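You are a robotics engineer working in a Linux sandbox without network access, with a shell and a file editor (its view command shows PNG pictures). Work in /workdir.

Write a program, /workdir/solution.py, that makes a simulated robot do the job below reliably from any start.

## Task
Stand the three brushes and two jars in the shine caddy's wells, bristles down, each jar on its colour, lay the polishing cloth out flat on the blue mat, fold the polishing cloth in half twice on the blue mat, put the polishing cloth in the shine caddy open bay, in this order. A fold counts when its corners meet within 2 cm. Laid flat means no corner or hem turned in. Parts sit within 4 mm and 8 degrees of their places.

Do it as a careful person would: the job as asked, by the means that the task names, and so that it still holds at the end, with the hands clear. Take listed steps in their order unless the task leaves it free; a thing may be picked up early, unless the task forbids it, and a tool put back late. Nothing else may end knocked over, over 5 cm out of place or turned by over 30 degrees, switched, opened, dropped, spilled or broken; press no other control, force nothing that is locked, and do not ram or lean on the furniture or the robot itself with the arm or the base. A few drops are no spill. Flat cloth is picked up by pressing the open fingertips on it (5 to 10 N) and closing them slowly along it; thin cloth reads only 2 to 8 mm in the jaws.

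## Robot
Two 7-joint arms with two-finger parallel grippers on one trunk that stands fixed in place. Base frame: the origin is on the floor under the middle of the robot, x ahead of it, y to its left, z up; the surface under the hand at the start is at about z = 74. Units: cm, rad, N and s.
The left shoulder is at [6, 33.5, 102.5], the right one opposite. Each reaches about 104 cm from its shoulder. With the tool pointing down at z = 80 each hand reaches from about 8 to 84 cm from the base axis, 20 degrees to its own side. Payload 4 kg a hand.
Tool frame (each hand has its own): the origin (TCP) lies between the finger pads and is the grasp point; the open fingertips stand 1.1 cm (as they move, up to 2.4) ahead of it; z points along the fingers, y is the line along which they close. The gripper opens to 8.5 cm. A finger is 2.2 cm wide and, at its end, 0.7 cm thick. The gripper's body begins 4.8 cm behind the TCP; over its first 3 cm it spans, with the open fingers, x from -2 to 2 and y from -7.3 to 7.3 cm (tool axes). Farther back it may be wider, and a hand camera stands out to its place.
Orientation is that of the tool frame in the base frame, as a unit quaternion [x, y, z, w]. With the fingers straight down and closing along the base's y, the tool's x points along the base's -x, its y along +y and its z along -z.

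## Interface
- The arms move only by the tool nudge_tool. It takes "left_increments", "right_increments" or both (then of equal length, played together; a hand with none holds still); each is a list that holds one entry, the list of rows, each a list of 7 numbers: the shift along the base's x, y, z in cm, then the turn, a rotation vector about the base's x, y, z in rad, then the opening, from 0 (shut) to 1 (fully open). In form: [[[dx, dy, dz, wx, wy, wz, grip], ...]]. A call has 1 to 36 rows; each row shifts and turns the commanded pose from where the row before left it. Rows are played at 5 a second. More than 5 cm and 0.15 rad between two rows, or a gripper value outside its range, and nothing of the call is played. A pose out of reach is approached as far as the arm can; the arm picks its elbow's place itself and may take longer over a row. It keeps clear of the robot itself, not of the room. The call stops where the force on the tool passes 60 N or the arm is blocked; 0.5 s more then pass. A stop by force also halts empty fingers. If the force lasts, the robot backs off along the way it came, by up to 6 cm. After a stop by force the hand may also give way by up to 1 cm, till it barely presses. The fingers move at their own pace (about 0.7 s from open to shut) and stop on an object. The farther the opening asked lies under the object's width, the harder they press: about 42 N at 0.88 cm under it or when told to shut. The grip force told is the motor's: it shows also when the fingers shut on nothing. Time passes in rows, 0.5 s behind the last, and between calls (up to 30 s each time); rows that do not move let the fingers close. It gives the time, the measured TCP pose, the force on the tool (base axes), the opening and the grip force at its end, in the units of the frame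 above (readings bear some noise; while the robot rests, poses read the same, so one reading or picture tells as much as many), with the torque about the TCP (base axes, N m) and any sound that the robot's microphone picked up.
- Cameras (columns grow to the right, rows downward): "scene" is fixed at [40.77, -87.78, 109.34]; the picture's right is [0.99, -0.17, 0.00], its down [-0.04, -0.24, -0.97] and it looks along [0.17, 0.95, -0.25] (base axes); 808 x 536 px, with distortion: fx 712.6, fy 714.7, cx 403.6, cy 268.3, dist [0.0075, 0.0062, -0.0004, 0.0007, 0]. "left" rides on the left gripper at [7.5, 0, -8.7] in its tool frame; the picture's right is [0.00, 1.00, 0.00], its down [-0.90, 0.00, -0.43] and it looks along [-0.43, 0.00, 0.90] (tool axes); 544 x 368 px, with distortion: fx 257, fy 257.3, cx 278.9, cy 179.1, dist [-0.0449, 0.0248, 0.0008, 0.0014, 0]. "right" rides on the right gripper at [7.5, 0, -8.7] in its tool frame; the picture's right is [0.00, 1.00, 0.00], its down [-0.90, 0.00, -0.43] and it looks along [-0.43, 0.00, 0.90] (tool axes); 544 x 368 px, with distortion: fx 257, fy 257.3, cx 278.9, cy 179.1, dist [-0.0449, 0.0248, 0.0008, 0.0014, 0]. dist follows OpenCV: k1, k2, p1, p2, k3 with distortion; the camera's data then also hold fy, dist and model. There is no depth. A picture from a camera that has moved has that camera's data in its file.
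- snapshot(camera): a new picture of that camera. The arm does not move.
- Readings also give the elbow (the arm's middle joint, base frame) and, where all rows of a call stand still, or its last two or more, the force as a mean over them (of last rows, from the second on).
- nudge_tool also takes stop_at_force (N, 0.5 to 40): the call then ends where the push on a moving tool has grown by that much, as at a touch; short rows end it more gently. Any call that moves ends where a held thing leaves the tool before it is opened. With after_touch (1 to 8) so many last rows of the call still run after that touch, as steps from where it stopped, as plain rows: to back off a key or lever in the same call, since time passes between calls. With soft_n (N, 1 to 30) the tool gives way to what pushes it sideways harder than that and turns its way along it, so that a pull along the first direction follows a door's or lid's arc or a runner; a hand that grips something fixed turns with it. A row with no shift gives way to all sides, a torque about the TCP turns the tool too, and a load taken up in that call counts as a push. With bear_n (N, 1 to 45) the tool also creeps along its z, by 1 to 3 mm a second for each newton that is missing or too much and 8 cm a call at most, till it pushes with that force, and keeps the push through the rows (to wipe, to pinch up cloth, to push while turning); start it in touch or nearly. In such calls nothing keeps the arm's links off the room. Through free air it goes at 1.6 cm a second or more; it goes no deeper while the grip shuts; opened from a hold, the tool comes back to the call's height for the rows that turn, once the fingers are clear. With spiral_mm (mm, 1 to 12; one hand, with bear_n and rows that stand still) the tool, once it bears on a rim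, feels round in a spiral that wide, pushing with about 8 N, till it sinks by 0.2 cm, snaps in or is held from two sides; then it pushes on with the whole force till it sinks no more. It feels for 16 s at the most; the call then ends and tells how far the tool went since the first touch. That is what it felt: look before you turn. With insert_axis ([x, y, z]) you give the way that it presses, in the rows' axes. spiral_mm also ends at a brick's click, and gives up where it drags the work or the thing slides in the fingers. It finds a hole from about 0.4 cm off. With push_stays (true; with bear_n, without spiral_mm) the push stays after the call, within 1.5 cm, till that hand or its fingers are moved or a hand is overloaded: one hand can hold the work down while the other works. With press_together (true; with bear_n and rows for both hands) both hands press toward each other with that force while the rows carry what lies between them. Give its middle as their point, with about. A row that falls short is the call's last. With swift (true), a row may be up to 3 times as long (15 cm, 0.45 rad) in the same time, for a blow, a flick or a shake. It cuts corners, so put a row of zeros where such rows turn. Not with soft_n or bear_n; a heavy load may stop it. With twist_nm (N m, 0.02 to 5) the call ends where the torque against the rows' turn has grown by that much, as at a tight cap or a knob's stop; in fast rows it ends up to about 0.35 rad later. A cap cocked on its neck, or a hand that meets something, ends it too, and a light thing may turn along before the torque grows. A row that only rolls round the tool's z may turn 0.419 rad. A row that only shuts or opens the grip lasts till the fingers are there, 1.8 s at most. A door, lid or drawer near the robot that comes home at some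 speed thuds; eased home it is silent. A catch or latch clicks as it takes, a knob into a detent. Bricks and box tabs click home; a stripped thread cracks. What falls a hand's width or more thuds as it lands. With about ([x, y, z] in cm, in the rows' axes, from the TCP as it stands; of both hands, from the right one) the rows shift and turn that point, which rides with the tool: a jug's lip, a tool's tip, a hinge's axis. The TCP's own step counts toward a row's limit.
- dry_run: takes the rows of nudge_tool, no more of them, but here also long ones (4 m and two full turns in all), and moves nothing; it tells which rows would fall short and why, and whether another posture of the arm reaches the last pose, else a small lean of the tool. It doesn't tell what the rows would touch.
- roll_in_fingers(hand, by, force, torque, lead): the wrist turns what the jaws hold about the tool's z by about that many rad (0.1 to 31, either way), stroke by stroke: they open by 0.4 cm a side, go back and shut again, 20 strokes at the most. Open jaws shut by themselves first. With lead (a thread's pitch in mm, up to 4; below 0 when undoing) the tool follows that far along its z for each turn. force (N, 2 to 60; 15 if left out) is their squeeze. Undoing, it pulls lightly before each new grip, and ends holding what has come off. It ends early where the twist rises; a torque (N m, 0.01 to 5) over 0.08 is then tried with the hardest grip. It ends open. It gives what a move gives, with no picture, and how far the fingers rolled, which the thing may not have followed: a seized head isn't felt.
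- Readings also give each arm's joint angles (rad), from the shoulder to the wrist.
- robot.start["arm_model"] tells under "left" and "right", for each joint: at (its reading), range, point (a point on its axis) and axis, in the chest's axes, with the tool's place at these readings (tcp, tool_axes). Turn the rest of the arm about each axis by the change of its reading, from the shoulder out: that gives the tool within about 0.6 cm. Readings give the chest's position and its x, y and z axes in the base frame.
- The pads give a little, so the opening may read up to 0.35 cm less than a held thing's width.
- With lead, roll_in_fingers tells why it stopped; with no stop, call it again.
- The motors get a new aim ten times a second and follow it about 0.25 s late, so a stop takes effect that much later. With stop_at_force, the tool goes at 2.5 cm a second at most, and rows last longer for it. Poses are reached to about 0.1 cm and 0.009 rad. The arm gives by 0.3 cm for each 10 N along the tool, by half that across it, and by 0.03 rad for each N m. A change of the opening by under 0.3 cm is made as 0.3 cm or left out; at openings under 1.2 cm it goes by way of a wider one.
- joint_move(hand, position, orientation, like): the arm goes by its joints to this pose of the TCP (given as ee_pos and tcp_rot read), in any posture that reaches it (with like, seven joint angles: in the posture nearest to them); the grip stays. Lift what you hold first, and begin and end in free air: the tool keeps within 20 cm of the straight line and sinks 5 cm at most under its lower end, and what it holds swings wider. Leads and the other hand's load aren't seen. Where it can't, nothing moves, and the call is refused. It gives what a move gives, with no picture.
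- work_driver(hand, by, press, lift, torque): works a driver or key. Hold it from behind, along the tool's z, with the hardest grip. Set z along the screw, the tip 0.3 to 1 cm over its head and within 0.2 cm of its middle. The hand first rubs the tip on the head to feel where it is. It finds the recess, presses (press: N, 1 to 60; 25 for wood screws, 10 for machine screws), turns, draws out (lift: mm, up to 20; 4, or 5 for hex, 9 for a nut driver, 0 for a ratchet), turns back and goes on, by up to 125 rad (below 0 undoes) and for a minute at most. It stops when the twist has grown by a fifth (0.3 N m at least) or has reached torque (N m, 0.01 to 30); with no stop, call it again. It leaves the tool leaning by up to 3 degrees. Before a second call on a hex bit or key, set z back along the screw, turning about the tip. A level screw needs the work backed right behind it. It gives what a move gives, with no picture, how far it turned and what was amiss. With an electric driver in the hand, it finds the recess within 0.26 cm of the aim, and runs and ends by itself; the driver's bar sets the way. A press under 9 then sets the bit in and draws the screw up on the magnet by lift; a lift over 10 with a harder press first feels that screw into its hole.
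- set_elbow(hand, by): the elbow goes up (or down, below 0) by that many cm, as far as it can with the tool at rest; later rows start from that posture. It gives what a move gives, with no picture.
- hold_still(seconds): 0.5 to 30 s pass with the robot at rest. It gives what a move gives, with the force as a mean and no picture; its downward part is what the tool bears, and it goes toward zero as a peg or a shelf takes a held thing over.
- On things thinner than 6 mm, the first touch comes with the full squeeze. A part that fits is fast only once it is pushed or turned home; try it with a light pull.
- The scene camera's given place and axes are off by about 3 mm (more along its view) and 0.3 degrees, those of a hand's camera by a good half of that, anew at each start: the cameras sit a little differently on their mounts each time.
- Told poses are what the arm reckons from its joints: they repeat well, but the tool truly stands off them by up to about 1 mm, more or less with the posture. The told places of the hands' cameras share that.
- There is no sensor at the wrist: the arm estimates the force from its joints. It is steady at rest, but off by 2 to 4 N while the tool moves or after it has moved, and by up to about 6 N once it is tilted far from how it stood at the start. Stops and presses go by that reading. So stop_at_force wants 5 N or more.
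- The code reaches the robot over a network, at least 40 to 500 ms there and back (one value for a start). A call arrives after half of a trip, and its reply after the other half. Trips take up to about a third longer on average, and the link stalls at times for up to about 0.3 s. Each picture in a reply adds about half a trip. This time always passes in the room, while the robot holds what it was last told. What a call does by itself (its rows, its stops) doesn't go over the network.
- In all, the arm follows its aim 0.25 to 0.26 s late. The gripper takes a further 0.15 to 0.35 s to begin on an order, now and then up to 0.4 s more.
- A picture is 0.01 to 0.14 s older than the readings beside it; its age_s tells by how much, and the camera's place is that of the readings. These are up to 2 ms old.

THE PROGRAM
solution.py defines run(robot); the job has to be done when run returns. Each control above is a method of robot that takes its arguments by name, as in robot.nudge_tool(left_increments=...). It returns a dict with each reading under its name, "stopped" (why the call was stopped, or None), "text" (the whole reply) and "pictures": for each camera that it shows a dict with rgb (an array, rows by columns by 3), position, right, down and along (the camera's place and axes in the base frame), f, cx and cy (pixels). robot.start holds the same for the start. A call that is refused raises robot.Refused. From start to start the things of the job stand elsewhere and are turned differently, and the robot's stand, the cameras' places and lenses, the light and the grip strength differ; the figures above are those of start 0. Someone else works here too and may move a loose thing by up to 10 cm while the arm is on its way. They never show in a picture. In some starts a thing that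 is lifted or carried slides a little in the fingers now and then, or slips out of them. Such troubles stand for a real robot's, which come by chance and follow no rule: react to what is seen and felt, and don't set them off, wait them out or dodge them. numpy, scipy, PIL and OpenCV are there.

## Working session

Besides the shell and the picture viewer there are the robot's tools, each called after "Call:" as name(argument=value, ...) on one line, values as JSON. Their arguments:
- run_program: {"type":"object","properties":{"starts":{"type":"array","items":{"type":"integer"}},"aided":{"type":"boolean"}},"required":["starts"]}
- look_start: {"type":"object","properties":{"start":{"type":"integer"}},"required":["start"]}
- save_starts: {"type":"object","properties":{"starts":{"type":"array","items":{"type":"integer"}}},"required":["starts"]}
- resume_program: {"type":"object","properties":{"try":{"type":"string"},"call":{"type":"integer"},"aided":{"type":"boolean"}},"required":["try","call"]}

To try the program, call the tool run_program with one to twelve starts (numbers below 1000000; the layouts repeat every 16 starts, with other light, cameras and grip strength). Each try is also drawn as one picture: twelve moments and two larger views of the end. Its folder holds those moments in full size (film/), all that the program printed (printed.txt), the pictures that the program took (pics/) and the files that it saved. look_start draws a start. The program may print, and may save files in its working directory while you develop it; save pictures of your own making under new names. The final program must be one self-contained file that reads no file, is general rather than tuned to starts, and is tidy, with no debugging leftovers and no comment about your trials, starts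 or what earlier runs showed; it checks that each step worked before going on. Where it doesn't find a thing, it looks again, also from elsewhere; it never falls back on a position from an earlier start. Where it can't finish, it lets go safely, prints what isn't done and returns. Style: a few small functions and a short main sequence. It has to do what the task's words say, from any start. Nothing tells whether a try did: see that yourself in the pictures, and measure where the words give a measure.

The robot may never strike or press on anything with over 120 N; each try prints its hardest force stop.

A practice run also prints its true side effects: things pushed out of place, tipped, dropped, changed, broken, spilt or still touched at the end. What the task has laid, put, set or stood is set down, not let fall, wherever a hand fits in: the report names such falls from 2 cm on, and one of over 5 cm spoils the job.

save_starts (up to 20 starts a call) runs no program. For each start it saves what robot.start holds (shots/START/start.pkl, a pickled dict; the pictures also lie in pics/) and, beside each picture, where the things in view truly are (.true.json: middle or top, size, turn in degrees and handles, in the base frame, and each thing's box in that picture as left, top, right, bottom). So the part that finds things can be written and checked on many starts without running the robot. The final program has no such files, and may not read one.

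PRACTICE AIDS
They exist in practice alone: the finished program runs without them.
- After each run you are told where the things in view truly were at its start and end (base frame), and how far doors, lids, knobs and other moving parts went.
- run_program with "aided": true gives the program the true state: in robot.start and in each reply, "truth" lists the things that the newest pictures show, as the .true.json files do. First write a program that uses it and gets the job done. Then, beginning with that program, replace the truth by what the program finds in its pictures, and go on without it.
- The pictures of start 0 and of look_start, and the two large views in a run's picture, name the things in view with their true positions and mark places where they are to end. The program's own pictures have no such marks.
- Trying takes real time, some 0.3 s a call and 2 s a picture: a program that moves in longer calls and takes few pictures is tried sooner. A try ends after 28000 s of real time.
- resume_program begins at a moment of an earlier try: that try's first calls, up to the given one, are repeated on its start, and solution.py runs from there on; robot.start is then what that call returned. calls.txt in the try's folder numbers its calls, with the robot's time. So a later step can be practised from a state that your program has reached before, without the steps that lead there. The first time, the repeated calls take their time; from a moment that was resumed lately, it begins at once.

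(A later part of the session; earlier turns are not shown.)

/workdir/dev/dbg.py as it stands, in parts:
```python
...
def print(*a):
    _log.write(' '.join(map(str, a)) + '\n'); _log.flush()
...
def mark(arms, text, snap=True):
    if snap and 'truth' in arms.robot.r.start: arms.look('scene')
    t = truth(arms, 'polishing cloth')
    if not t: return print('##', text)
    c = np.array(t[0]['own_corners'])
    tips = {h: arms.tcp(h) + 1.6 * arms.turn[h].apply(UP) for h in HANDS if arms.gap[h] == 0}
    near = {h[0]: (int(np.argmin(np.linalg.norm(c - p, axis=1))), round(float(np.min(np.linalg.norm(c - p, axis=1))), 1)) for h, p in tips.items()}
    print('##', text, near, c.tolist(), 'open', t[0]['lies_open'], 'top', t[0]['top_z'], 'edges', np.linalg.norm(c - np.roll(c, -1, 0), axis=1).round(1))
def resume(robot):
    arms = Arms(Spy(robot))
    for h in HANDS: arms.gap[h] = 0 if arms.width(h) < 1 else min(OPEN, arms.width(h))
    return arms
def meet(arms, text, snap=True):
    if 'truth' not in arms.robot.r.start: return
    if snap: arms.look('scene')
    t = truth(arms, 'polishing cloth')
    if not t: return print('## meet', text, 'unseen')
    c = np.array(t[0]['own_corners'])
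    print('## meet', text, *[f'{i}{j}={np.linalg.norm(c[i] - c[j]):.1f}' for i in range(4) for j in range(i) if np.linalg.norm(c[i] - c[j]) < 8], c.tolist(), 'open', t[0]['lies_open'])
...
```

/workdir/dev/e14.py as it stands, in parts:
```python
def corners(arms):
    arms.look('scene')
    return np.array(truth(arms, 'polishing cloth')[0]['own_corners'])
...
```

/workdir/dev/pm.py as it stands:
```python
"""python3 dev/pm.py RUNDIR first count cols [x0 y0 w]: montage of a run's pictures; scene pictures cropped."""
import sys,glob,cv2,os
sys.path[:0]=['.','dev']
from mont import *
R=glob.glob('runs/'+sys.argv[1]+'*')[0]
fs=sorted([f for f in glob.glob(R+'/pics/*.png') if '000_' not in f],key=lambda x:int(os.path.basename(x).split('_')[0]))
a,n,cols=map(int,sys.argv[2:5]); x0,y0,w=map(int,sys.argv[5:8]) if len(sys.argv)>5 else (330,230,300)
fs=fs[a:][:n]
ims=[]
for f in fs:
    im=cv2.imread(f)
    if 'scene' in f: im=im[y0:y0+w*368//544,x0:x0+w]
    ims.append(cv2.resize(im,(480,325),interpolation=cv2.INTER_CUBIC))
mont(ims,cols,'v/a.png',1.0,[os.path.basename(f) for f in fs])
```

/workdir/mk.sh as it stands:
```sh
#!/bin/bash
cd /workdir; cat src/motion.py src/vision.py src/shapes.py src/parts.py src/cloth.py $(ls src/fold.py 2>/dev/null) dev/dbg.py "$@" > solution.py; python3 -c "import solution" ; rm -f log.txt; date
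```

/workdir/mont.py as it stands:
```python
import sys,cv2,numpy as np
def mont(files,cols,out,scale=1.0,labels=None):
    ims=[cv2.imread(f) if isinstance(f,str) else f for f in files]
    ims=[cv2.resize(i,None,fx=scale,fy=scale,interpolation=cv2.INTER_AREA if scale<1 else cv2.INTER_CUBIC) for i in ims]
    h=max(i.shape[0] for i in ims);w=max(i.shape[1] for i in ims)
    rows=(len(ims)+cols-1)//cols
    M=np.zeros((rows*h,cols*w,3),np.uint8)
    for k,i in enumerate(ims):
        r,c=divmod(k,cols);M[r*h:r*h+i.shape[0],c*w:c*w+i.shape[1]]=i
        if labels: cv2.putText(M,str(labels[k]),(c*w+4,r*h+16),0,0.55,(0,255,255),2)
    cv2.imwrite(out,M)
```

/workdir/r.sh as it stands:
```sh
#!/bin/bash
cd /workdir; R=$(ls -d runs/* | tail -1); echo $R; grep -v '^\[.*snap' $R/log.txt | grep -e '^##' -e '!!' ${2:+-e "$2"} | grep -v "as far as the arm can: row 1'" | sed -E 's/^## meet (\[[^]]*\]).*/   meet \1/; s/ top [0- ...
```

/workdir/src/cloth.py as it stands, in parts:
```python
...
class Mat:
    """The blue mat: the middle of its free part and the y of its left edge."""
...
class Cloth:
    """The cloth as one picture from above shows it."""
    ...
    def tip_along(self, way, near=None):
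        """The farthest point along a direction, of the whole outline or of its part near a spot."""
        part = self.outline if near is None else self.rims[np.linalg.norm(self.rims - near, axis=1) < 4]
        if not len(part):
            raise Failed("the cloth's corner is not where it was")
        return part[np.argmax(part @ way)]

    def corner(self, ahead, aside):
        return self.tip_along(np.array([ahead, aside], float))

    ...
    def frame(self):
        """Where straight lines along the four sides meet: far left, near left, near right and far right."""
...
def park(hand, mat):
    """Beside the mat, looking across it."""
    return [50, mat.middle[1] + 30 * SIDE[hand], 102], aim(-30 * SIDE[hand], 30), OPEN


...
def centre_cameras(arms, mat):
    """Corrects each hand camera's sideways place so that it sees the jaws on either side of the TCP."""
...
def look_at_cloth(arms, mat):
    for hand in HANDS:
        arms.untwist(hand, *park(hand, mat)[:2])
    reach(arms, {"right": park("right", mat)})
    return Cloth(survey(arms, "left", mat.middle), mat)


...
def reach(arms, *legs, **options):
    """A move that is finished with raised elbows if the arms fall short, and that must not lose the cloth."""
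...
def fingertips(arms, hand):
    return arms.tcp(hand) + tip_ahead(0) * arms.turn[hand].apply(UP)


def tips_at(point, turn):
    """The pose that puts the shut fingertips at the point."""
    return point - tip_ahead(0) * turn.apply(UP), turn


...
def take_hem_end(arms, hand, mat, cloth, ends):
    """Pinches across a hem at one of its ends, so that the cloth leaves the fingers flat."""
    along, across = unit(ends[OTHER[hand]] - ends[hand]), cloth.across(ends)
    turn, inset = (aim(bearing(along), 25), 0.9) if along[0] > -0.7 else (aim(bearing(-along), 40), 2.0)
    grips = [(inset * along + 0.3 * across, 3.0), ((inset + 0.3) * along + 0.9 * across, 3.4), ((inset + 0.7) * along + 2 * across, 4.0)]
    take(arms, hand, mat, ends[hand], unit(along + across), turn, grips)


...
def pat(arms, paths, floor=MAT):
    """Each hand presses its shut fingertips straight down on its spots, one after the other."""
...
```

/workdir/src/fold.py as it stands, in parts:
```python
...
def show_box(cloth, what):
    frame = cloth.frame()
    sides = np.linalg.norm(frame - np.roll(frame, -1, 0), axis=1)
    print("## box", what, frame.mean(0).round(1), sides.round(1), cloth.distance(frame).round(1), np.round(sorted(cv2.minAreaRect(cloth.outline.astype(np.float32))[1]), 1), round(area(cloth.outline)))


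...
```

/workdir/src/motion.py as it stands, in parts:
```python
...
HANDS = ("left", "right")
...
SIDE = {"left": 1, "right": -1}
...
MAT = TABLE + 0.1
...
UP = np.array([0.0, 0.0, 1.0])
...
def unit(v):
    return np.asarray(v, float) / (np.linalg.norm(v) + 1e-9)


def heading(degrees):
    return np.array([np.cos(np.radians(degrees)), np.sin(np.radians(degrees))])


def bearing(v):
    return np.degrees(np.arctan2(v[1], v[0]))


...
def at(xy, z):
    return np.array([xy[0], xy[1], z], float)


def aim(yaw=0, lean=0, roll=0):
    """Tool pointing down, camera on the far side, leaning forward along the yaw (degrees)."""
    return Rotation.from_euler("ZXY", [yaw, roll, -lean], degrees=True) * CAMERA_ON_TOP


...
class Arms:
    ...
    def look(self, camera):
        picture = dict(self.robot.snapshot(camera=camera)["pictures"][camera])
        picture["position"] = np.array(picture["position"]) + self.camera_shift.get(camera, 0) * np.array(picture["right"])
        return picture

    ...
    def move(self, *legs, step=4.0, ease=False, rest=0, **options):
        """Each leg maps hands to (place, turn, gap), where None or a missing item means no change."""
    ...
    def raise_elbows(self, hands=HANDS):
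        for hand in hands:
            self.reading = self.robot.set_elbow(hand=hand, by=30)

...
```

View /workdir/v/a.png

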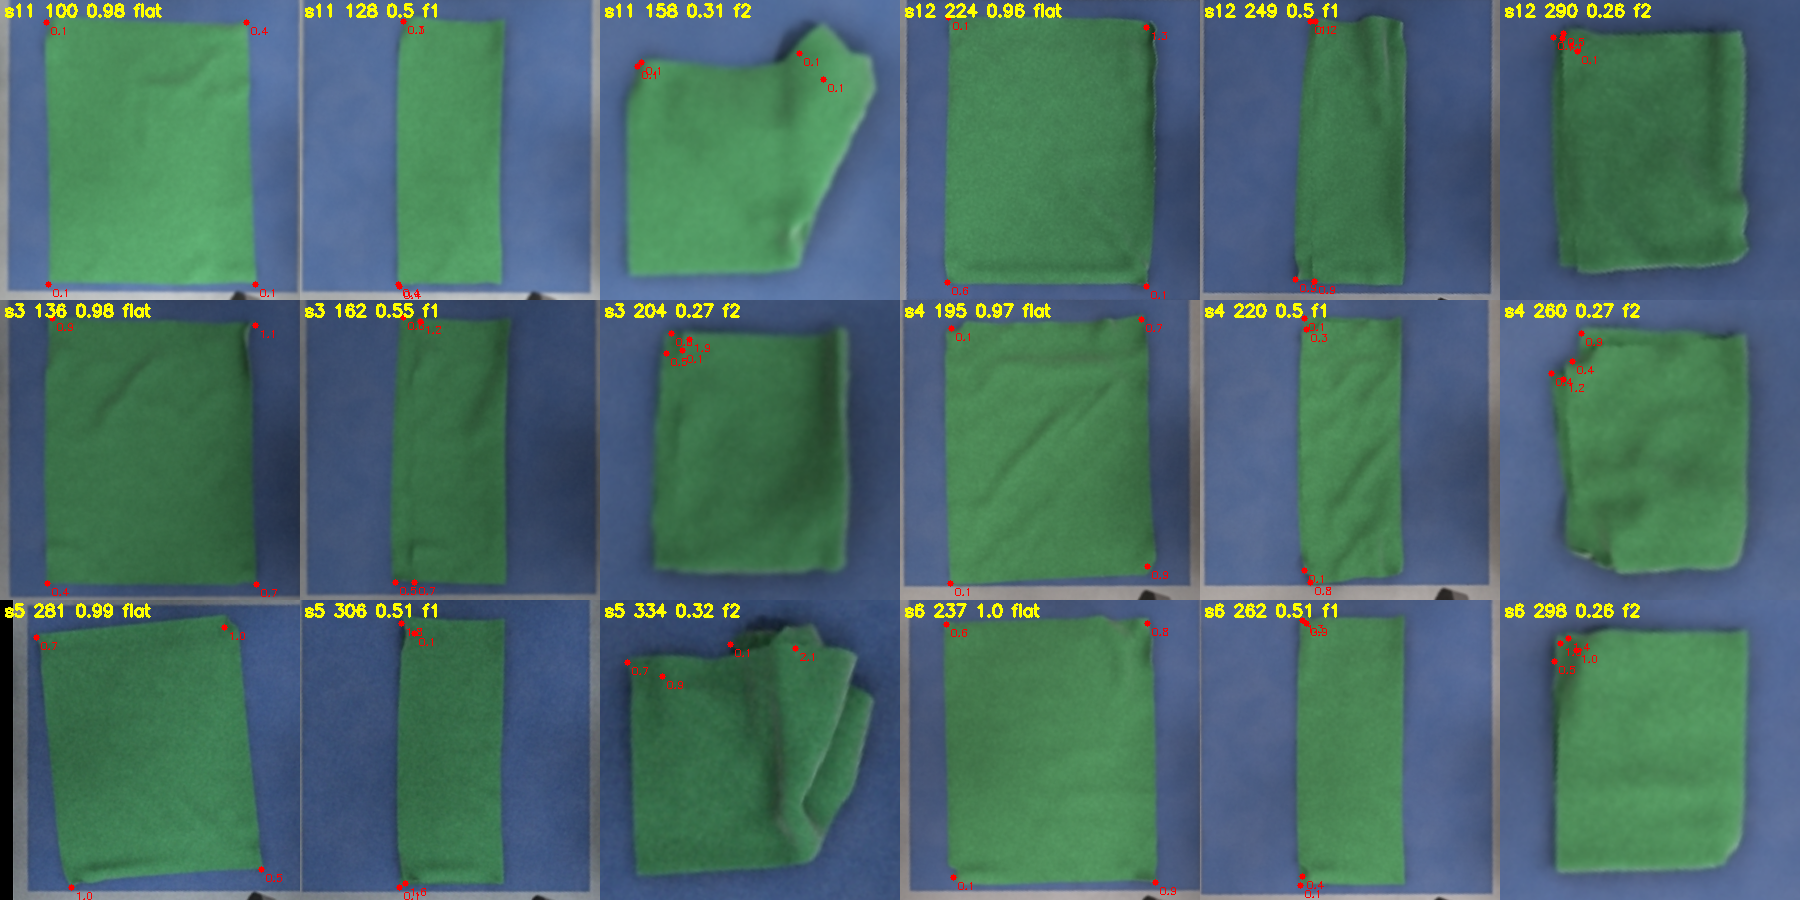

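```bash
cd /workdir && grep -n "^def \|\"\"\"" dev/fold_v1.py | head -50; for f in dev/e1[0-9].py dev/e2[0-6].py; do echo "$f: $(grep -E '^def ' $f | sed 's/def //; s/(.*//' | tr '\n' ' ')"; done; grep -n -i "corner" dev/cloth_v2.py | head -20
```

```text
5:def show_box(cloth, what):
11:def fold_across(arms, mat, cloth):
12:    """Lifts the flat cloth by the middles of its long edges and lays it down doubled, the crease on the far side."""
35:def end_turns(tilt):
36:    """The left hand at the near end of a line on the cloth, the right hand at its far end."""
40:def near_hem(arms, mat, spot, floor=0.0):
41:    """The point of the cloth's near outline beside the spot, seen from close by."""
51:def bare_lower_layer(arms, hem):
52:    """Pushes the upper layer back from the hem, so that a pinch there catches the lower one as well."""
59:def take_line(arms, mat, near, far, gap):
60:    """Pinches the doubled cloth at its near hems and its far crease; the pose of both hands by y, height and tilt."""
72:def let_go_of_line(arms):
78:def fold_along(arms, mat, cloth):
79:    """Lifts the doubled cloth by its middle line and lays it down in four, the new crease on the right."""
94:def put_away(arms, mat, cloth, caddy):
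95:    """Lifts the folded cloth by its second crease and draws it into the bay, corners first."""
dev/e10.py: look_box tips_at edge_pinch fold2 run 
dev/e11.py: look_box tips_at edge_pinch fold2 run 
dev/e12.py: look_box tips_at edge_pinch fold1 fold2 run 
dev/e13.py: look_box tips_at edge_pinch fold1 fold2 run 
dev/e14.py: corners trial run 
dev/e15.py: look_box tips_at edge_pinch fold1 fold2 run transfer 
dev/e16.py: grab fold2 run 
dev/e17.py: fold2 run 
dev/e18.py: wide_pinch run 
dev/e19.py: fold1 fold2 run 
dev/e20.py: crease_pinch run 
dev/e21.py: hem_view slide run 
dev/e22.py: hem_view slide apart2 take_line fold2 transfer run 
dev/e23.py: stroke hold see run 
dev/e24.py: pat see run 
dev/e25.py: take_edge run 
dev/e26.py: see release run 
42:            raise Failed("the cloth's corner is not where it was")
46:        """How unlike a lone, square corner the cloth looks at these tips; about 0.3 for a true one."""
53:    def corner(self, ahead, aside):
169:    """Lets the cloth hang from one hand and draws it over the mat, so that its lowest corner trails."""
195:def take_neatest_corner(arms, mat, cloth):
207:    """From one corner in a hand to two opposite corners, one in each hand."""
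229:    """From the diagonal to the two corners of a short edge, one in each hand."""
243:    """Pinches both corners of the near (-1) or far (1) end of the cloth."""
245:        tip, inward = cloth.corner(end, SIDE[hand]), -unit([end, SIDE[hand]])
273:    missing = [np.linalg.norm(cloth.outline - corner, axis=1).min() for corner in cv2.boxPoints(box)]
285:        flaws = {end: max(cloth.flaws(cloth.corner(end, side)) for side in (1, -1)) for end in (-1, 1)}
293:                take_short_edge(arms, mat, take_diagonal(arms, mat, take_neatest_corner(arms, mat, cloth)))
```

```bash
cd /workdir && cat dev/e26.py; cat src/vision.py; grep -n "STEP flat" -B12 runs/061_start11/log.txt | cut -c1-170; head -3 runs/061_start11/calls.txt | cut -c1-200
```

```text
def see(arms, mat, name):
    cloth = look_at_cloth(arms, mat); mark(arms, 'look'); print('## STEP', name); meet(arms, name, False); show_box(cloth, name)
    return cloth
def release(arms):
    arms.move({h: (None, None, 3) for h in HANDS}, rest=1)
    reach(arms, {h: (arms.place[h] + [-1, 0, 4],) for h in HANDS}, {h: (arms.place[h] + [-3, 8 * SIDE[h], 12],) for h in HANDS})
def run(robot):
    arms = resume(robot)
    mat = Mat([70.9, 2.7], 20.6)
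    print('## mat', mat.middle, mat.left)
    centre_cameras(arms, mat)
    cloth = see(arms, mat, 'start')
    fold_lengthwise(arms, mat, cloth)
    cloth = see(arms, mat, 'f1')
    cloth = match_hems(arms, mat, cloth)
    span = fold_crosswise(arms, mat, cloth)
    release(arms)
    cloth = see(arms, mat, 'f2')
    span = take_packet(arms, mat, cloth)
    meet(arms, 'took3'); arms.look('left'); arms.look('right')
    lay_packet(arms, mat.above(-13, 0, 0), span)
    release(arms)
    cloth = see(arms, mat, 'f3')

# ---------------------------------------------------------------- pictures

def project(picture, points):
    """Pixel coordinates of points given in the base frame."""
    ray = np.asarray(points, float) - picture["position"]
    depth = np.maximum(ray @ picture["along"], 1e-3)
    x = np.clip(ray @ picture["right"] / depth, -2, 2)
    y = np.clip(ray @ picture["down"] / depth, -2, 2)
    k1, k2, p1, p2, k3 = picture["dist"]
    r2 = x * x + y * y
    gain = 1 + r2 * (k1 + r2 * (k2 + r2 * k3))
    u = x * gain + 2 * p1 * x * y + p2 * (r2 + 2 * x * x)
    v = y * gain + 2 * p2 * x * y + p1 * (r2 + 2 * y * y)
    return np.stack([picture["f"] * u + picture["cx"], picture["fy"] * v + picture["cy"]], -1)


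def rays(picture, pixels):
    """Unit directions in the base frame of the lines of sight through the pixels."""
    lens = np.array([[picture["f"], 0, picture["cx"]], [0, picture["fy"], picture["cy"]], [0, 0, 1]])
    flat = cv2.undistortPoints(np.asarray(pixels, float).reshape(-1, 1, 2), lens, np.asarray(picture["dist"], float))
    sight = flat[:, 0] @ np.array([picture["right"], picture["down"]]) + picture["along"]
    return sight / np.linalg.norm(sight, axis=1, keepdims=True)


def sample(picture, points):
    """Colours that the picture shows at a 2-D array of points; black outside it."""
    pixels = project(picture, points).astype(np.float32)
    return cv2.remap(picture["rgb"], pixels[..., 0], pixels[..., 1], cv2.INTER_LINEAR)


class Plan:
    """A picture redrawn as a map of the level plane at height z."""

    def __init__(self, picture, z, low, high, cell=0.1):
        self.low, self.cell = np.array(low, float), cell
        x, y = np.meshgrid(np.arange(low[0], high[0], cell), np.arange(low[1], high[1], cell))
        self.xy = np.dstack([x, y])
        self.rgb = sample(picture, np.dstack([x, y, np.full_like(x, z)]))

    def lookup(self, layer, spots):
        """The values of a layer of this map at spots given in cm."""
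        cells = np.clip(np.round((spots - self.low) / self.cell).astype(int), 0, np.array(layer.shape[1::-1]) - 1)
        return layer[cells[..., 1], cells[..., 0]]

    def outlines(self, mask, least_area):
        """Outlines of the mask's patches in cm, the largest first."""
        mask = cv2.morphologyEx(mask.astype(np.uint8), cv2.MORPH_OPEN, np.ones((3, 3), np.uint8))
        found = cv2.findContours(mask, cv2.RETR_EXTERNAL, cv2.CHAIN_APPROX_NONE)[0]
        found = [c[:, 0] * self.cell + self.low for c in found]
        return sorted((c for c in found if area(c) > least_area), key=area, reverse=True)


def area(outline):
    return cv2.contourArea(outline.astype(np.float32))


def disc(radius):
    return cv2.getStructuringElement(cv2.MORPH_ELLIPSE, (2 * radius + 1, 2 * radius + 1))


def channels(rgb):
    return cv2.split(cv2.GaussianBlur(rgb, (0, 0), 1.0).astype(np.float32) + 4)


def green(rgb):
    r, g, b = channels(rgb)
    return (g > 1.17 * r) & (g > 1.04 * b) & (g > 25)


def blue(rgb):
    r, g, b = channels(rgb)
    return (b > 1.45 * r) & (b > 1.2 * g) & (b > 40)

108-[74] t=127.8/298 l p=[84.14, 13.79, 84.73] a=[0, 22, 0] f=[2.2, 0.7, -0.3] gap=0.0 e=[42, 18, 119] q=[0.4, 1.2, 0.5, 0.6, -0.4, 1.0, -0.2] r p=[82.48, -5.85, 84.76] a
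109-[75] t=135.6/311 l p=[86.09, 15.78, 82.31] a=[0, 22, 0] f=[2.1, 0.2, -0.4] gap=0.0 e=[44, 20, 116] q=[0.3, 1.2, 0.5, 0.5, -0.4, 1.0, -0.1] r p=[84.43, -7.86, 82.26] a
110-[76] t=136.7/312 l p=[86.07, 15.75, 84.73] a=[0, 22, 0] f=[1.9, -0.9, -0.3] gap=0.0 e=[44, 20, 117] q=[0.3, 1.2, 0.5, 0.5, -0.4, 1.1, -0.1] r p=[84.44, -7.86, 84.75] 
111-[77] t=139.1/315 l p=[56.37, 13.02, 84.55] a=[0, 5, 0] f=[1.3, 0.1, -1.3] gap=0.0 e=[28, 16, 134] q=[0.7, 0.7, 0.5, 1.6, -0.3, 0.9, -0.1] r p=[56.02, -6.93, 84.63] a=
112-[78] t=146.8/326 l p=[54.54, 15.02, 82.15] a=[0, 5, 0] f=[1.4, -0.1, -0.8] gap=0.0 e=[28, 17, 134] q=[0.6, 0.7, 0.4, 1.7, -0.4, 0.8, -0.1] r p=[54.06, -8.9, 82.09] a=
113-[79] t=147.9/327 l p=[54.41, 14.91, 84.61] a=[0, 5, 0] f=[0.1, 0.5, -1.7] gap=0.0 e=[27, 17, 135] q=[0.7, 0.7, 0.4, 1.7, -0.3, 0.8, -0.1] r p=[54.05, -8.95, 84.6] a=[
114-[80] t=150.2/330 r p=[49.92, -26.75, 102.08] a=[30, 30, 0] f=[-0.4, -0.1, -0.2] gap=8.52 e=[9, -37, 144] q=[-0.7, 0.1, -0.7, 2.0, -0.3, 0.6, 0.7]
115-[81] t=152.2/332 l p=[58.86, 7.68, 110.01] a=[-20, 30, 0] f=[2.1, 0.7, -2.0] gap=8.52 e=[15, 24, 142] q=[0.8, 0.3, 0.5, 1.5, -0.1, 0.9, 0.0]
116-[82] snap left
117-[83] snap scene
118-## look {} [[85.8, -8.5, 74.5], [53.5, -9.7, 74.2], [53.5, 15.9, 74.2], [85.8, 16.1, 74.2]] open 0.98 top 74.9 edges [32.3 25.6 32.3 24.6]
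119-## flat? [69.9  3.4] [32.8 25.  31.7 24.8] [0.8 0.1 0.2 0.1] 0.1 -1.0 802
120:## STEP flat
1 3.3 s nudge_tool
2 5.3 s nudge_tool
3 6.8 s nudge_tool
```

```bash
cd /workdir && for f in e14 e16 e18 e20 e25; do echo "--- $f"; cat dev/$f.py | cut -c1-190; done | head -150; grep -n "lean\|aim(" dev/e[1-9].py | cut -c1-160 | head -40
```

```text
--- e14
def corners(arms):
    arms.look('scene')
    return np.array(truth(arms, 'polishing cloth')[0]['own_corners'])
def trial(arms, hand, spot, lean, gap, press, slow):
    turn = aim(0, lean)
    place = tcp_over(spot, turn, gap)
    a = corners(arms)
    arms.move({hand: (place + 4 * UP, turn, gap)}, {hand: (place + UP,)})
    f0 = arms.force(hand)[2]
    arms.move({hand: (place - 0.8 * UP,)}, step=0.3, stop_at_force=5)
    t = arms.tcp(hand)[2] - place[2]
    p = arms.place[hand]
    arms.move({hand: (p - press * UP,)}, rest=2)
    f1, t1 = arms.force(hand)[2], arms.tcp(hand)[2] - place[2]
    t0 = arms.reading['time_s']
    arms.move(*[{hand: (None, None, g)} for g in np.repeat(np.arange(gap - 0.33, 1.25, -0.33), slow)], {hand: (None, None, 0)}, rest=1)
    w, f2, dt = arms.width(hand), arms.force(hand)[2], arms.reading['time_s'] - t0
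    arms.move({hand: (p + 1.5 * UP,)}, step=0.8)
    b = corners(arms)
    d = lambda c, i, j: np.linalg.norm(c[i] - c[j])
    print(f'## {spot} lean {lean} gap {gap} press {press} slow {slow}: touch {t:.2f} {t1:.2f} f {f0} {f1} {f2} dt {dt:.1f} w {w} {arms.width(hand)} top {d(b,0,3)-d(a,0,3):.1f} lower {d(b,1,2
    arms.move({hand: (p + 0.3 * UP,)})
    arms.move({hand: (None, None, 1.5)}, {hand: (p - 0.1 * UP,)}, {hand: (None, None, gap + 1)}, rest=1)
    arms.move({hand: (p + 4 * UP,)})
def run(robot):
    arms = resume(robot)
    arms.move({'left': ([54, 12, 86], aim(0, 40), 3.2)})
    for x, y, lean, gap, press, slow in ((56.9, 18, 47, 3.2, 1.2, 0), (56.4, 6, 47, 3.2, 1.2, 0), (57.3, 12.4, 47, 3.2, 1.2, 0), (68.5, 12, 25, 3.2, 1.2, 0)):
        trial(arms, 'left', np.array([x, y]), lean, gap, press, slow)
--- e16
def grab(arms, hand, mat, tip, inward, turn, inset, gap, press=0.1):
    arms.move({hand: (None, None, gap)}, {hand: (tcp_over(tip + inset * inward, turn, gap) + 3 * UP - 6 * turn.apply(UP), turn)})
    tip = Cloth(arms.look(hand), mat).tip_along(-inward, tip)
    print('## pinch', tip, pinch(arms, hand, tip + inset * inward, turn, gap, press), arms.width(hand))
    return fingertips(arms, hand)
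def fold2(arms, mat):
    arms.raise_elbows()
    cloth = look_box(arms, mat)
    arms.move({'left': park('left', mat)})
    tip = cloth.corner(-1, -1)
    print('## edge', tip, edge_pinch(arms, 'right', tip + [1.7, -0.1], np.array([0, 1.0]), aim(0, 0), 3.8, 1.0, 0.1), arms.width('right'))
    near = fingertips(arms, 'right')
    mark(arms, 'took near')
    turn = aim(0, 10, 25)
    arms.move({'right': (near + 0.3 * UP - 2.4 * turn.apply(UP), turn)})
    print('## wrist', arms.tcp('right') - 30 * turn.apply(UP))
    arms.move({'left': (at(cloth.corner(1, -1) + [-4, 12], MAT + 14), aim(-55, 35))})
    far = grab(arms, 'left', mat, cloth.corner(1, -1), unit([-1, 1]), aim(-55, 35), 1.6, 3.2)
    mark(arms, 'took')
    spots = {'left': far, 'right': near}
    def A(y, h, l):
        turns = {'left': aim(-55, 35), 'right': aim(0, 10, -l)}
        return {k: (at([spots[k][0], y + spots[k][1] - far[1]], MAT + h) - 2.4 * turns[k].apply(UP), turns[k]) for k in HANDS}
    yh = 6
    carry(arms, A(far[1] + 1, 5, -25), step=2)
    mark(arms, 'up')
    carry(arms, A(7, 15, -25), A(8, 27, -25), step=3)
    carry(arms, A(yh - 3, 27, -25), ease=True, rest=6, step=2)
    mark(arms, 'hang'); meet(arms)
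    carry(arms, A(yh - 2.5, 24.5, -25), A(yh + 9, 13, -30), A(yh + 20, 6, -40), step=1.5)
    mark(arms, 'dragged'); meet(arms)
    carry(arms, A(yh + 16, 9, -30), A(yh + 10, 8, -25), A(yh + 4, 4, -25), A(yh + 1.2, 1.1, -25), step=1.5)
    mark(arms, 'laid'); meet(arms)
    arms.move({hand: (None, None, 3) for hand in HANDS}, rest=1)
    arms.move({hand: (arms.place[hand] + 5 * UP,) for hand in HANDS}, {hand: (arms.place[hand] + [-3, 8 * SIDE[hand], 16],) for hand in HANDS})
    return look_box(arms, mat)
def run(robot):
    arms = resume(robot)
    mat = Mat([70.8, 13], 31)
    fold2(arms, mat)
--- e18
def wide_pinch(arms, hand, spot, turn, gap, force, step=0.5):
    place = tcp_over(spot, turn, gap)
    arms.move({hand: (place + 5 * UP, turn, gap)}, {hand: (place + 1.0 * UP,)})
    arms.move({hand: (place - 0.8 * UP,)}, step=0.3, stop_at_force=5)
    print("##   touch", round(arms.tcp(hand)[2] - place[2], 2))
    base = arms.place[hand] - force / 17 * UP
    along = turn.apply(UP)
    P = lambda g: base + (tip_ahead(gap) - tip_ahead(g)) * along
    arms.move({hand: (base,)}, rest=2)
    print('## force', arms.force(hand))
    gs = np.arange(gap - step, 1.2, -step)
    half = len(gs) // 2
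    arms.move(*[{hand: (P(g), None, g)} for g in gs[:half]], rest=2)
    print('## force', arms.force(hand), arms.width(hand))
    mark(arms, 'half')
    arms.move(*[{hand: (P(g), None, g)} for g in gs[half:]], {hand: (P(0), None, 0)}, rest=2)
    print('## force', arms.force(hand), arms.width(hand))
    mark(arms, 'shut')
    arms.move({hand: (arms.place[hand] + 8 * UP,)}, step=1)
    print('## width', arms.width(hand))
    mark(arms, 'up')
def run(robot):
    arms = resume(robot)
    mat = Mat([70.8, 13], 31)
    arms.move({'left': park('left', mat)})
    arms.raise_elbows()
    wide_pinch(arms, 'right', np.array([57.3, 12]), aim(0, 0), 8.0, 7)
--- e20
def crease_pinch(arms, hand, edge, turn, gap, k=1.0, press=0.3):
    inward = turn.apply([0, -1, 0])[:2]; inward = unit(inward) * np.sign(inward[1])
    place = tcp_over(edge + (gap / 2 - 0.4) * inward, turn, gap)
    arms.move({hand: (place + 6 * UP, turn, gap)}, {hand: (place + 1.6 * UP,)})
    arms.move({hand: (place - 0.8 * UP,)}, step=0.3, stop_at_force=5)
    print("##   touch", round(arms.tcp(hand)[2] - place[2], 2))
    p = arms.place[hand] - press * UP
    P = lambda g: p + at(inward, 0) * k * (gap - g) / 2
    arms.move({hand: (p,)}, *[{hand: (P(g), None, g)} for g in np.arange(gap - 0.5, 1.3, -0.5)], {hand: (P(0.7), None, 0)}, rest=1)
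    print('##  closed', arms.width(hand), arms.force(hand), arms.tcp(hand)[2] - place[2])
    arms.move({hand: (arms.place[hand] + (0.6 + press) * UP,)})
    print('##  width', arms.width(hand))
def run(robot):
    arms = resume(robot)
    mat = Mat([70.8, 13], 31)
    arms.raise_elbows()
    cloth = look_box(arms, mat)
    o = cloth.outline
    T = lambda tilt: {'right': aim(0, 25, tilt), 'left': aim(0, 47, tilt)}
    tip = cloth.corner(-1, -1)
    arms.move({'left': (tcp_over(tip + [0, 1], T(0)['left'], 3) + [-3, 0, 7], T(0)['left'], 3.2)})
    arms.raise_elbows(['left'])
    near = Cloth(arms.look('left'), mat).outline
    x = np.median(near[(np.abs(near[:, 1] - tip[1] - 2.5) < 0.6) & (np.abs(near[:, 0] - tip[0]) < 2)][:, 0])
    y = np.median(near[(np.abs(near[:, 0] - x - 1.0) < 0.6) & (np.abs(near[:, 1] - tip[1]) < 2)][:, 1])
    print('## near', tip, x, y)
    crease_pinch(arms, 'left', np.array([x + 0.4, y]), T(4)['left'], 3.0)
    mark(arms, 'took near'); meet(arms)
    tip = cloth.corner(1, -1)
    spot = np.array([tip[0] - 1.6, o[np.abs(o[:, 0] - tip[0] + 1.6) < 0.5][:, 1].min()])
    arms.move({'right': (tcp_over(spot, T(0)['right'], 3) + [0, -12, 10], T(0)['right'], 3)})
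    crease_pinch(arms, 'right', spot, T(8)['right'], 3.2)
    mark(arms, 'took'); meet(arms)
    held = {h: fingertips(arms, h) for h in HANDS}
    A = lambda y, z, tilt: tips_at({h: at([held[h][0], y], z + held[h][2] - 0.6) for h in HANDS}, T(tilt))
    carry(arms, A(5, 6, 10), A(8, 14, 10), step=2)
    carry(arms, A(11, 14, 15), ease=True, rest=4, step=1.5)
    mark(arms, 'hang'); meet(arms)
    carry(arms, A(10, 10.5, 20), A(4.5, 5, 22), A(1, 2.3, 22), A(-1, 1.3, 22), step=1.5)
    mark(arms, 'laid'); meet(arms)
    arms.move({hand: (None, None, 2) for hand in HANDS}, rest=1)
    arms.move({hand: (arms.place[hand] + [0, -1, 3],) for hand in HANDS}, {'left': (arms.place['left'] + [-4, 6, 8],), 'right': (arms.place['right'] + [0, -14, 12],)})
    look_box(arms, mat)
--- e25
def take_edge(arms, hand, edge, inward, turn, depth=2.0, press=0.2):
    gap = depth + 1.0
    touch(arms, hand, edge + (depth - gap / 2) * inward, turn, gap, 3)
    place = arms.place[hand] - press * UP
    legs = [{hand: (place + at((gap - g) / 2 * inward, 0), None, g)} for g in np.linspace(gap, 1.4, 4)]
    arms.move(*legs, {hand: (place + at((gap / 2 - 0.25) * inward, 0), None, 0)}, rest=2)
dev/e1.py:4:    arms.move({"right": ([50, -32, 102], aim(0, 20))})
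dev/e2.py:1:def take_near(arms, mat, lean, yaw, inset, gap):
dev/e2.py:5:        turn = aim(-yaw * SIDE[hand], lean)
dev/e2.py:13:    lean, yaw = 50, 40
dev/e2.py:14:    take_near(arms, mat, lean, yaw, 1.3, 3.2)
dev/e2.py:20:    carry(arms, abreast(mat.above(17.5, 0, 33), span, 48, 30), abreast(mat.above(2, 0, 17.2), span, 30, yaw), abreast(mat.above(-12, 0, 3.5), span,
dev/e2.py:21:          abreast(mat.above(-15.6, 0, 1.2), span, lean, yaw), step=1.5)
dev/e3.py:9:        turn = aim(0, 36)
dev/e3.py:23:    arms.move({hand: (arms.place[hand] - 5 * arms.turn[hand].apply(UP),) for hand in HANDS}, {hand: (arms.place[hand] + [-4, 0, 14], aim(0, 40)) fo
dev/e4.py:1:def take_near(arms, mat, lean, yaw, inset, gap):
dev/e4.py:5:        turn = aim(-yaw * SIDE[hand], lean)
dev/e4.py:13:    lean, yaw = 40, 30
dev/e4.py:14:    take_near(arms, mat, lean, yaw, 1.2, 3.2)
dev/e4.py:22:    carry(arms, A(78, 13, 30), A(68, 12, 25), A(60, 5, 35), A(57.2, 1.2, lean), step=1.5)
dev/e5.py:20:    lean, yaw = 40, 30
dev/e5.py:21:    take_corners(arms, mat, {h: (-1, SIDE[h], aim(-yaw * SIDE[h], lean)) for h in HANDS}, 1.2, 3.2)
dev/e5.py:28:    carry(arms, A(78, 13, 30), A(70, 12, 25), A(62, 5, 35), A(59.3, 1.2, lean), step=1.5)
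dev/e5.py:31:    spots = take_corners(arms, mat, {'right': (1, 1, aim(45, 30)), 'left': (-1, 1, aim(-45, 35))}, 1.8, 4.0)
dev/e5.py:33:        turns = {'right': aim(45, 30), 'left': aim(-45, l)}
dev/e6.py:20:    spots = take_corners(arms, mat, {'left': (1, -1, aim(-45, 30)), 'right': (-1, -1, aim(45, 35))}, 1.8, 4.0)
dev/e6.py:22:        turns = {'left': aim(-45, 30), 'right': aim(45, l)}
dev/e7.py:17:    T = lambda tilt: {h: aim(-90 * SIDE[h], 20, tilt * SIDE[h]) for h in HANDS}
dev/e8.py:17:    T = lambda tilt: {h: aim(-90 * SIDE[h], 20, tilt * SIDE[h]) for h in HANDS}
dev/e8.py:41:    T = lambda tilt: {'left': aim(0, 8, -tilt), 'right': aim(0, 45, -tilt)}
dev/e8.py:59:    arms.move({hand: (arms.place[hand] + [0, 0, 3],) for hand in HANDS}, {hand: (arms.place[hand] + [4, 6 * SIDE[hand], 14], aim(-45 * SIDE[hand], 
dev/e9.py:15:    arms.move({'right': ([62, -10, 92], aim(30, 38), OPEN), 'left': ([68, 22, 92], aim(-90, 0), OPEN)})
dev/e9.py:20:        ok = edge_pinch(arms, 'left', edge, NEAR, aim(-90, 0 if y > 10 else 8, -tilt), 3.4, k)
```

```bash
cd /workdir && grep "## mat\|jaws" runs/061_start11/log.txt; cp src/fold.py dev/fold_v2.py; cat > dev/e27.py <<'E'
def see(arms, mat, name):
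    cloth = look_at_cloth(arms, mat); mark(arms, 'look'); print('## STEP', name); meet(arms, name, False); show_box(cloth, name)
    return cloth
def tips(arms, name):
    print('## tips', name, *[fingertips(arms, h).round(1) for h in HANDS]); meet(arms, name)
def turn_over(arms, mat, turns, corners, targets, back, length, shift, tab=1.5, short=None):
    """corners: where the held corners lay; targets: opposite corners."""
    side = heading(bearing(back) + 90)
    inset = {h: (fingertips(arms, h)[:2] - corners[h]) @ side * side for h in HANDS}
    radius = length / 2 - tab
    def pose(degrees, share=1.0, up=0.0):
        c, s = heading(degrees)
        return {h: tips_at(at(targets[h] + inset[h] + (length / 2 + share * radius * c) * back, MAT + share * radius * s + up), turns(degrees)[h]) for h in HANDS}
    targets = {h: targets[h] + shift for h in HANDS}
    reach(arms, {h: (arms.place[h] + 3 * UP,) for h in HANDS}, step=1.5)
    def drag(up):
        return {h: tips_at(at(targets[h] + inset[h] + (length - tab - 0.11 * up) * back, MAT + up), turns(0)[h]) for h in HANDS}
    reach(arms, drag(4.0), step=1.2, rest=1)
    tips(arms, 'dragged')
    reach(arms, *[pose(d, 0.97) for d in (45, 65, 85, 105, 125)], step=1.5, rest=2)
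    for h in HANDS:
        way = unit(-back - unit(inset[h]))
        tip = Cloth(arms.look(h), mat).tip_along(way, targets[h])
        print('## target', h, targets[h].round(1), tip.round(1))
        targets[h] = tip + short[h] * back
    tips(arms, 'over')
    reach(arms, pose(145, 0.97, 0.3), pose(165, 1, 0.3), pose(180, 1, 1.4), step=1.0, rest=1)
    tips(arms, 'landed'); arms.look('left'); arms.look('right')
    arms.move({h: (None, None, 2.4) for h in HANDS}, rest=1)
    tips(arms, 'opened')
    reach(arms, {h: (arms.place[h] - at(2.5 * back, 0),) for h in HANDS}, {h: (arms.place[h] - at(3 * back, -4),) for h in HANDS}, step=1)
    reach(arms, {h: (arms.place[h] + [-4, 12 * SIDE[h], 10],) for h in HANDS})
def run(robot):
    arms = resume(robot)
    mat = Mat(*MATS)
    print('## mat', mat.middle, mat.left)
    centre_cameras(arms, mat)
    cloth = see(arms, mat, 'start')
    fl, nl, nr, fr = cloth.frame()
    ends = {'left': cloth.corner(1, 1), 'right': cloth.corner(-1, 1)}
    arms.raise_elbows()
    reach(arms, {"left": park("left", mat)})
    take_hem_end(arms, "right", mat, cloth, ends)
    reach(arms, {"right": tips_at(fingertips(arms, "right") + [0, 0, 1], aim(0, 25, 25))})
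    take_hem_end(arms, "left", mat, cloth, ends)
    tips(arms, 'took')
    back = unit(fl + nl - fr - nr)
    turn_over(arms, mat, lambda d: {'left': aim(0, 40, max(0, d - 125) * 0.3), 'right': aim(0, 25, 25 + max(0, d - 125) * 0.3)}, {'left': fl, 'right': nl}, {'left': fr, 'right': nr}, back, 25.7, 5 * back, short={'left': 0, 'right': 0.7})
    cloth = see(arms, mat, 'f1')
    fl, nl, nr, fr = cloth.frame()
    paths = [[corner + unit(np.sign(cloth.frame().mean(0) - corner)) * [1.3, depth] for depth in (4.5, 2.8, 1.4)] for corner in (fr, nr)]
    pat(arms, {'left': paths[0]}, MAT + 0.1)
    pat(arms, {'left': paths[1]}, MAT + 0.1)
    cloth = see(arms, mat, 'f1p')
E
echo 'MATS = ([70.8, 3.0], 21.0)' > dev/m.py; ./mk.sh dev/m.py dev/e27.py
```

```text
## mat [71.1  3.2] 20.800000000000004
## jaws [1.4200000000000006, -1.5000000000000007]
## jaws [1.5200000000000007, -1.4900000000000007]
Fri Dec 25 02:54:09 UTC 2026
```

Call:
resume_program(try="061_start11", call=81, aided=true)

```text
start 11: the program ran to its end; ended at 245 s after 60 calls; force stops 0; side effects: none; picture: runs/062_start11/film.png
truly, at the start (base frame, cm): black cream jar middle [65.2, -23.6, 76.9], turned 0.0 degrees; brown cream jar middle [57.4, -23.6, 76.9], turned 0.0 degrees; dauber brush middle [71.8, -23.3, 78.7], turned -90.0 degrees; dauber brush middle [71.8, -31.3, 78.7], turned -90.0 degrees; shine brush middle [61.2, -31.3, 76.8], turned 0.0 degrees; polishing cloth middle [78.1, -6.7, 76.0], its own corners [[73.6, 1.4, 74.2], [69.3, -7.6, 74.5], [84.9, -9.7, 74.2], [84.1, 0.9, 74.3]], 24% lying open; blue mat top [70.8, 3.0, 74.1], turned -90.0 degrees; shine caddy open bay top [64.3, -27.3, 74.8], turned 0.0 degrees; navy cream jar middle [57.3,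 26.3, 76.1], turned -90.0 degrees; thumb nut middle [55.8, -41.2, 74.7], turned -90.0 degrees; suede brush middle [68.3, 26.3, 76.0], turned -2.0 degrees; spacer middle [55.8, -46.8, 75.7], turned -90.0 degrees; thumb nut middle [62.0, -41.2, 74.7], turned -90.0 degrees; spacer middle [62.0, -46.8, 75.7], turned -90.0 degrees; sole brush middle [56.3, -56.5, 76.0], turned -88.0 degrees; thumb nut middle [68.2, -41.2, 74.7], turned -90.0 degrees
truly, at the end (base frame, cm): black cream jar middle [65.2, -23.6, 76.9], turned 0.0 degrees; brown cream jar middle [57.4, -23.6, 76.9], turned 0.0 degrees; dauber brush middle [71.8, -23.3, 78.7], turned -90.0 degrees; dauber brush middle [71.8, -31.3, 78.7], turned -90.0 degrees; shine brush middle [61.2, -31.3, 76.8], turned 0.0 degrees; polishing cloth middle [69.7, 0.4, 74.5], its own corners [[86.5, -2.9, 74.5], [53.8, -5.7, 74.3], [53.6, -1.1, 74.8], [85.5, -1.5, 74.9]], 45% lying open; blue mat top [70.8, 3.0, 74.1], turned -90.0 degrees; shine caddy open bay top [64.3, -27.3, 74.8], turned 0.0 degrees; thumb nut middle [55.8, -41.2, 74.7], turned -90.0 degrees; thumb nut middle [62.0, -41.2, 74.7], turned -90.0 degrees; spacer middle [55.8, -46.8, 75.7], turned -90.0 degrees; spacer middle [62.0, -46.8, 75.7], turned -90.0 degrees; thumb nut middle [68.2, -41.2, 74.7], turned -90.0 degrees; shine caddy middle [71.0, -27.3, 75.4], turned 0.0 degrees; spacer middle [68.2, -46.8, 75.7], turned -90.0 degrees; navy cream jar middle [57.3, 26.3, 76.1], turned -90.0 degrees
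truly, parts that move: brown carton right bottom flap turns from 90 (shut) to 0 (open) degrees: -0 at the start, -0 to -0 on the way, -0 at the end; brown carton right wall turns from 90 (shut) to 0 (open) degrees: 2 at the start, 2 to 2 on the way, 2 at the end; brown carton back bottom flap turns from 90 (shut) to 0 (open) degrees: 0 at the start, 0 to 0 on the way, 0 at the end; brown carton back wall turns from 90 (shut) to 0 (open) degrees: 178 at the start, 178 to 178 on the way, 178 at the end; brown carton back top flap turns from 90 (shut) to 0 (open) degrees: 0 at the start, 0 to 0 on the way, 0 at the end; brown carton right top flap turns from 90 (shut) to 0 (open) degrees: -0 at the start, -0 to -0 on the way, -0 at the end
```

```bash
cd /workdir; ./r.sh 60 touch; ls runs/062_start11/pics/*.png | wc -l; python3 dev/pm.py 062 6 16 4 360 230 260
```

```text
runs/062_start11
## mat [70.8  3. ] 21.0
## jaws [1.3900000000000006, -1.5500000000000007]
## jaws [1.4600000000000006, -1.5000000000000007]
## look {} [[85.8, -8.5, 74.5], [53.5, -9.7, 74.2], [53.5, 15.9, 74.2], [85.8, 16.1, 74.2]] open 0.98 edges [32.3 25.6 32.3 24.6]
## STEP start
## meet start [[85.8, -8.5, 74.5], [53.5, -9.7, 74.2], [53.5, 15.9, 74.2], [85.8, 16.1, 74.2]] open 0.98
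## box start [69.7  3.4] [32.7 24.9 31.7 24.8] [0.8 0.1 0.2 0.1] [25.5 33.3] 799
   touch 0.29
## w r 0.0
   touch 0.3
## w r 0.2
   touch 0.19
## w l 0.2
## tips took [85.  15.6 75.4] [56.3 15.5 76.1]
## meet took [[85.4, -7.6, 74.5], [52.7, -7.1, 74.2], [53.7, 15.8, 75.8], [85.7, 16.0, 74.9]] open 0.95
## tips dragged [84.5 20.3 78.1] [56.9 19.1 78. ]
## meet dragged [[86.5, -2.4, 74.5], [53.8, -3.2, 74.2], [54.3, 19.5, 77.7], [85.2, 20.7, 77.6]] open 0.93
## target left [85.4 -3.5] [86.4 -2.2]
## target right [53.7 -4.5] [54.  -3.1]
## tips over [84.1  3.2 83. ] [56.4  1.9 83. ]
## meet over [[86.5, -2.4, 74.5], [53.8, -3.2, 74.2], [53.8, 2.3, 82.7], [84.7, 3.6, 82.5]] open 0.45
## tips landed [85.  -0.6 75.5] [56.6 -1.1 75.4]
## meet landed 21=2.7 30=2.7 [[86.5, -2.5, 74.4], [53.7, -3.2, 74.2], [54.0, -0.7, 75.2], [85.6, -0.1, 75.1]] open 0.46
## tips opened [85.  -0.6 75.5] [56.6 -1.  75.5]
## meet opened 21=3.9 30=2.6 [[86.5, -2.5, 74.5], [53.7, -3.2, 74.2], [54.0, 0.7, 74.6], [85.7, 0.0, 74.7]] open 0.45
## look {} [[86.5, -2.9, 74.5], [53.8, -5.7, 74.3], [53.7, -2.0, 74.6], [85.5, -2.5, 74.7]] open 0.45 edges [32.8  3.7 31.8  1.1]
## STEP f1
## meet f1 21=3.7 30=1.1 [[86.5, -2.9, 74.5], [53.8, -5.7, 74.3], [53.7, -2.0, 74.6], [85.5, -2.5, 74.7]] open 0.45
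## box f1 [69.9  0.8] [32.8 10.8 32.5 11.2] [0.1 0.3 0.1 0.4] [11.5 33.4] 361
## look {} [[86.5, -2.9, 74.5], [53.8, -5.7, 74.3], [53.6, -1.1, 74.8], [85.5, -1.5, 74.9]] open 0.45 edges [32.8  4.6 31.9  1.8]
## STEP f1p
## meet f1p 21=4.6 30=1.8 [[86.5, -2.9, 74.5], [53.8, -5.7, 74.3], [53.6, -1.1, 74.8], [85.5, -1.5, 74.9]] open 0.45
## box f1p [69.9  0.9] [32.8 10.4 32.7 11. ] [0.1 0.3 0.1 0.4] [11.5 33.4] 357
20
```

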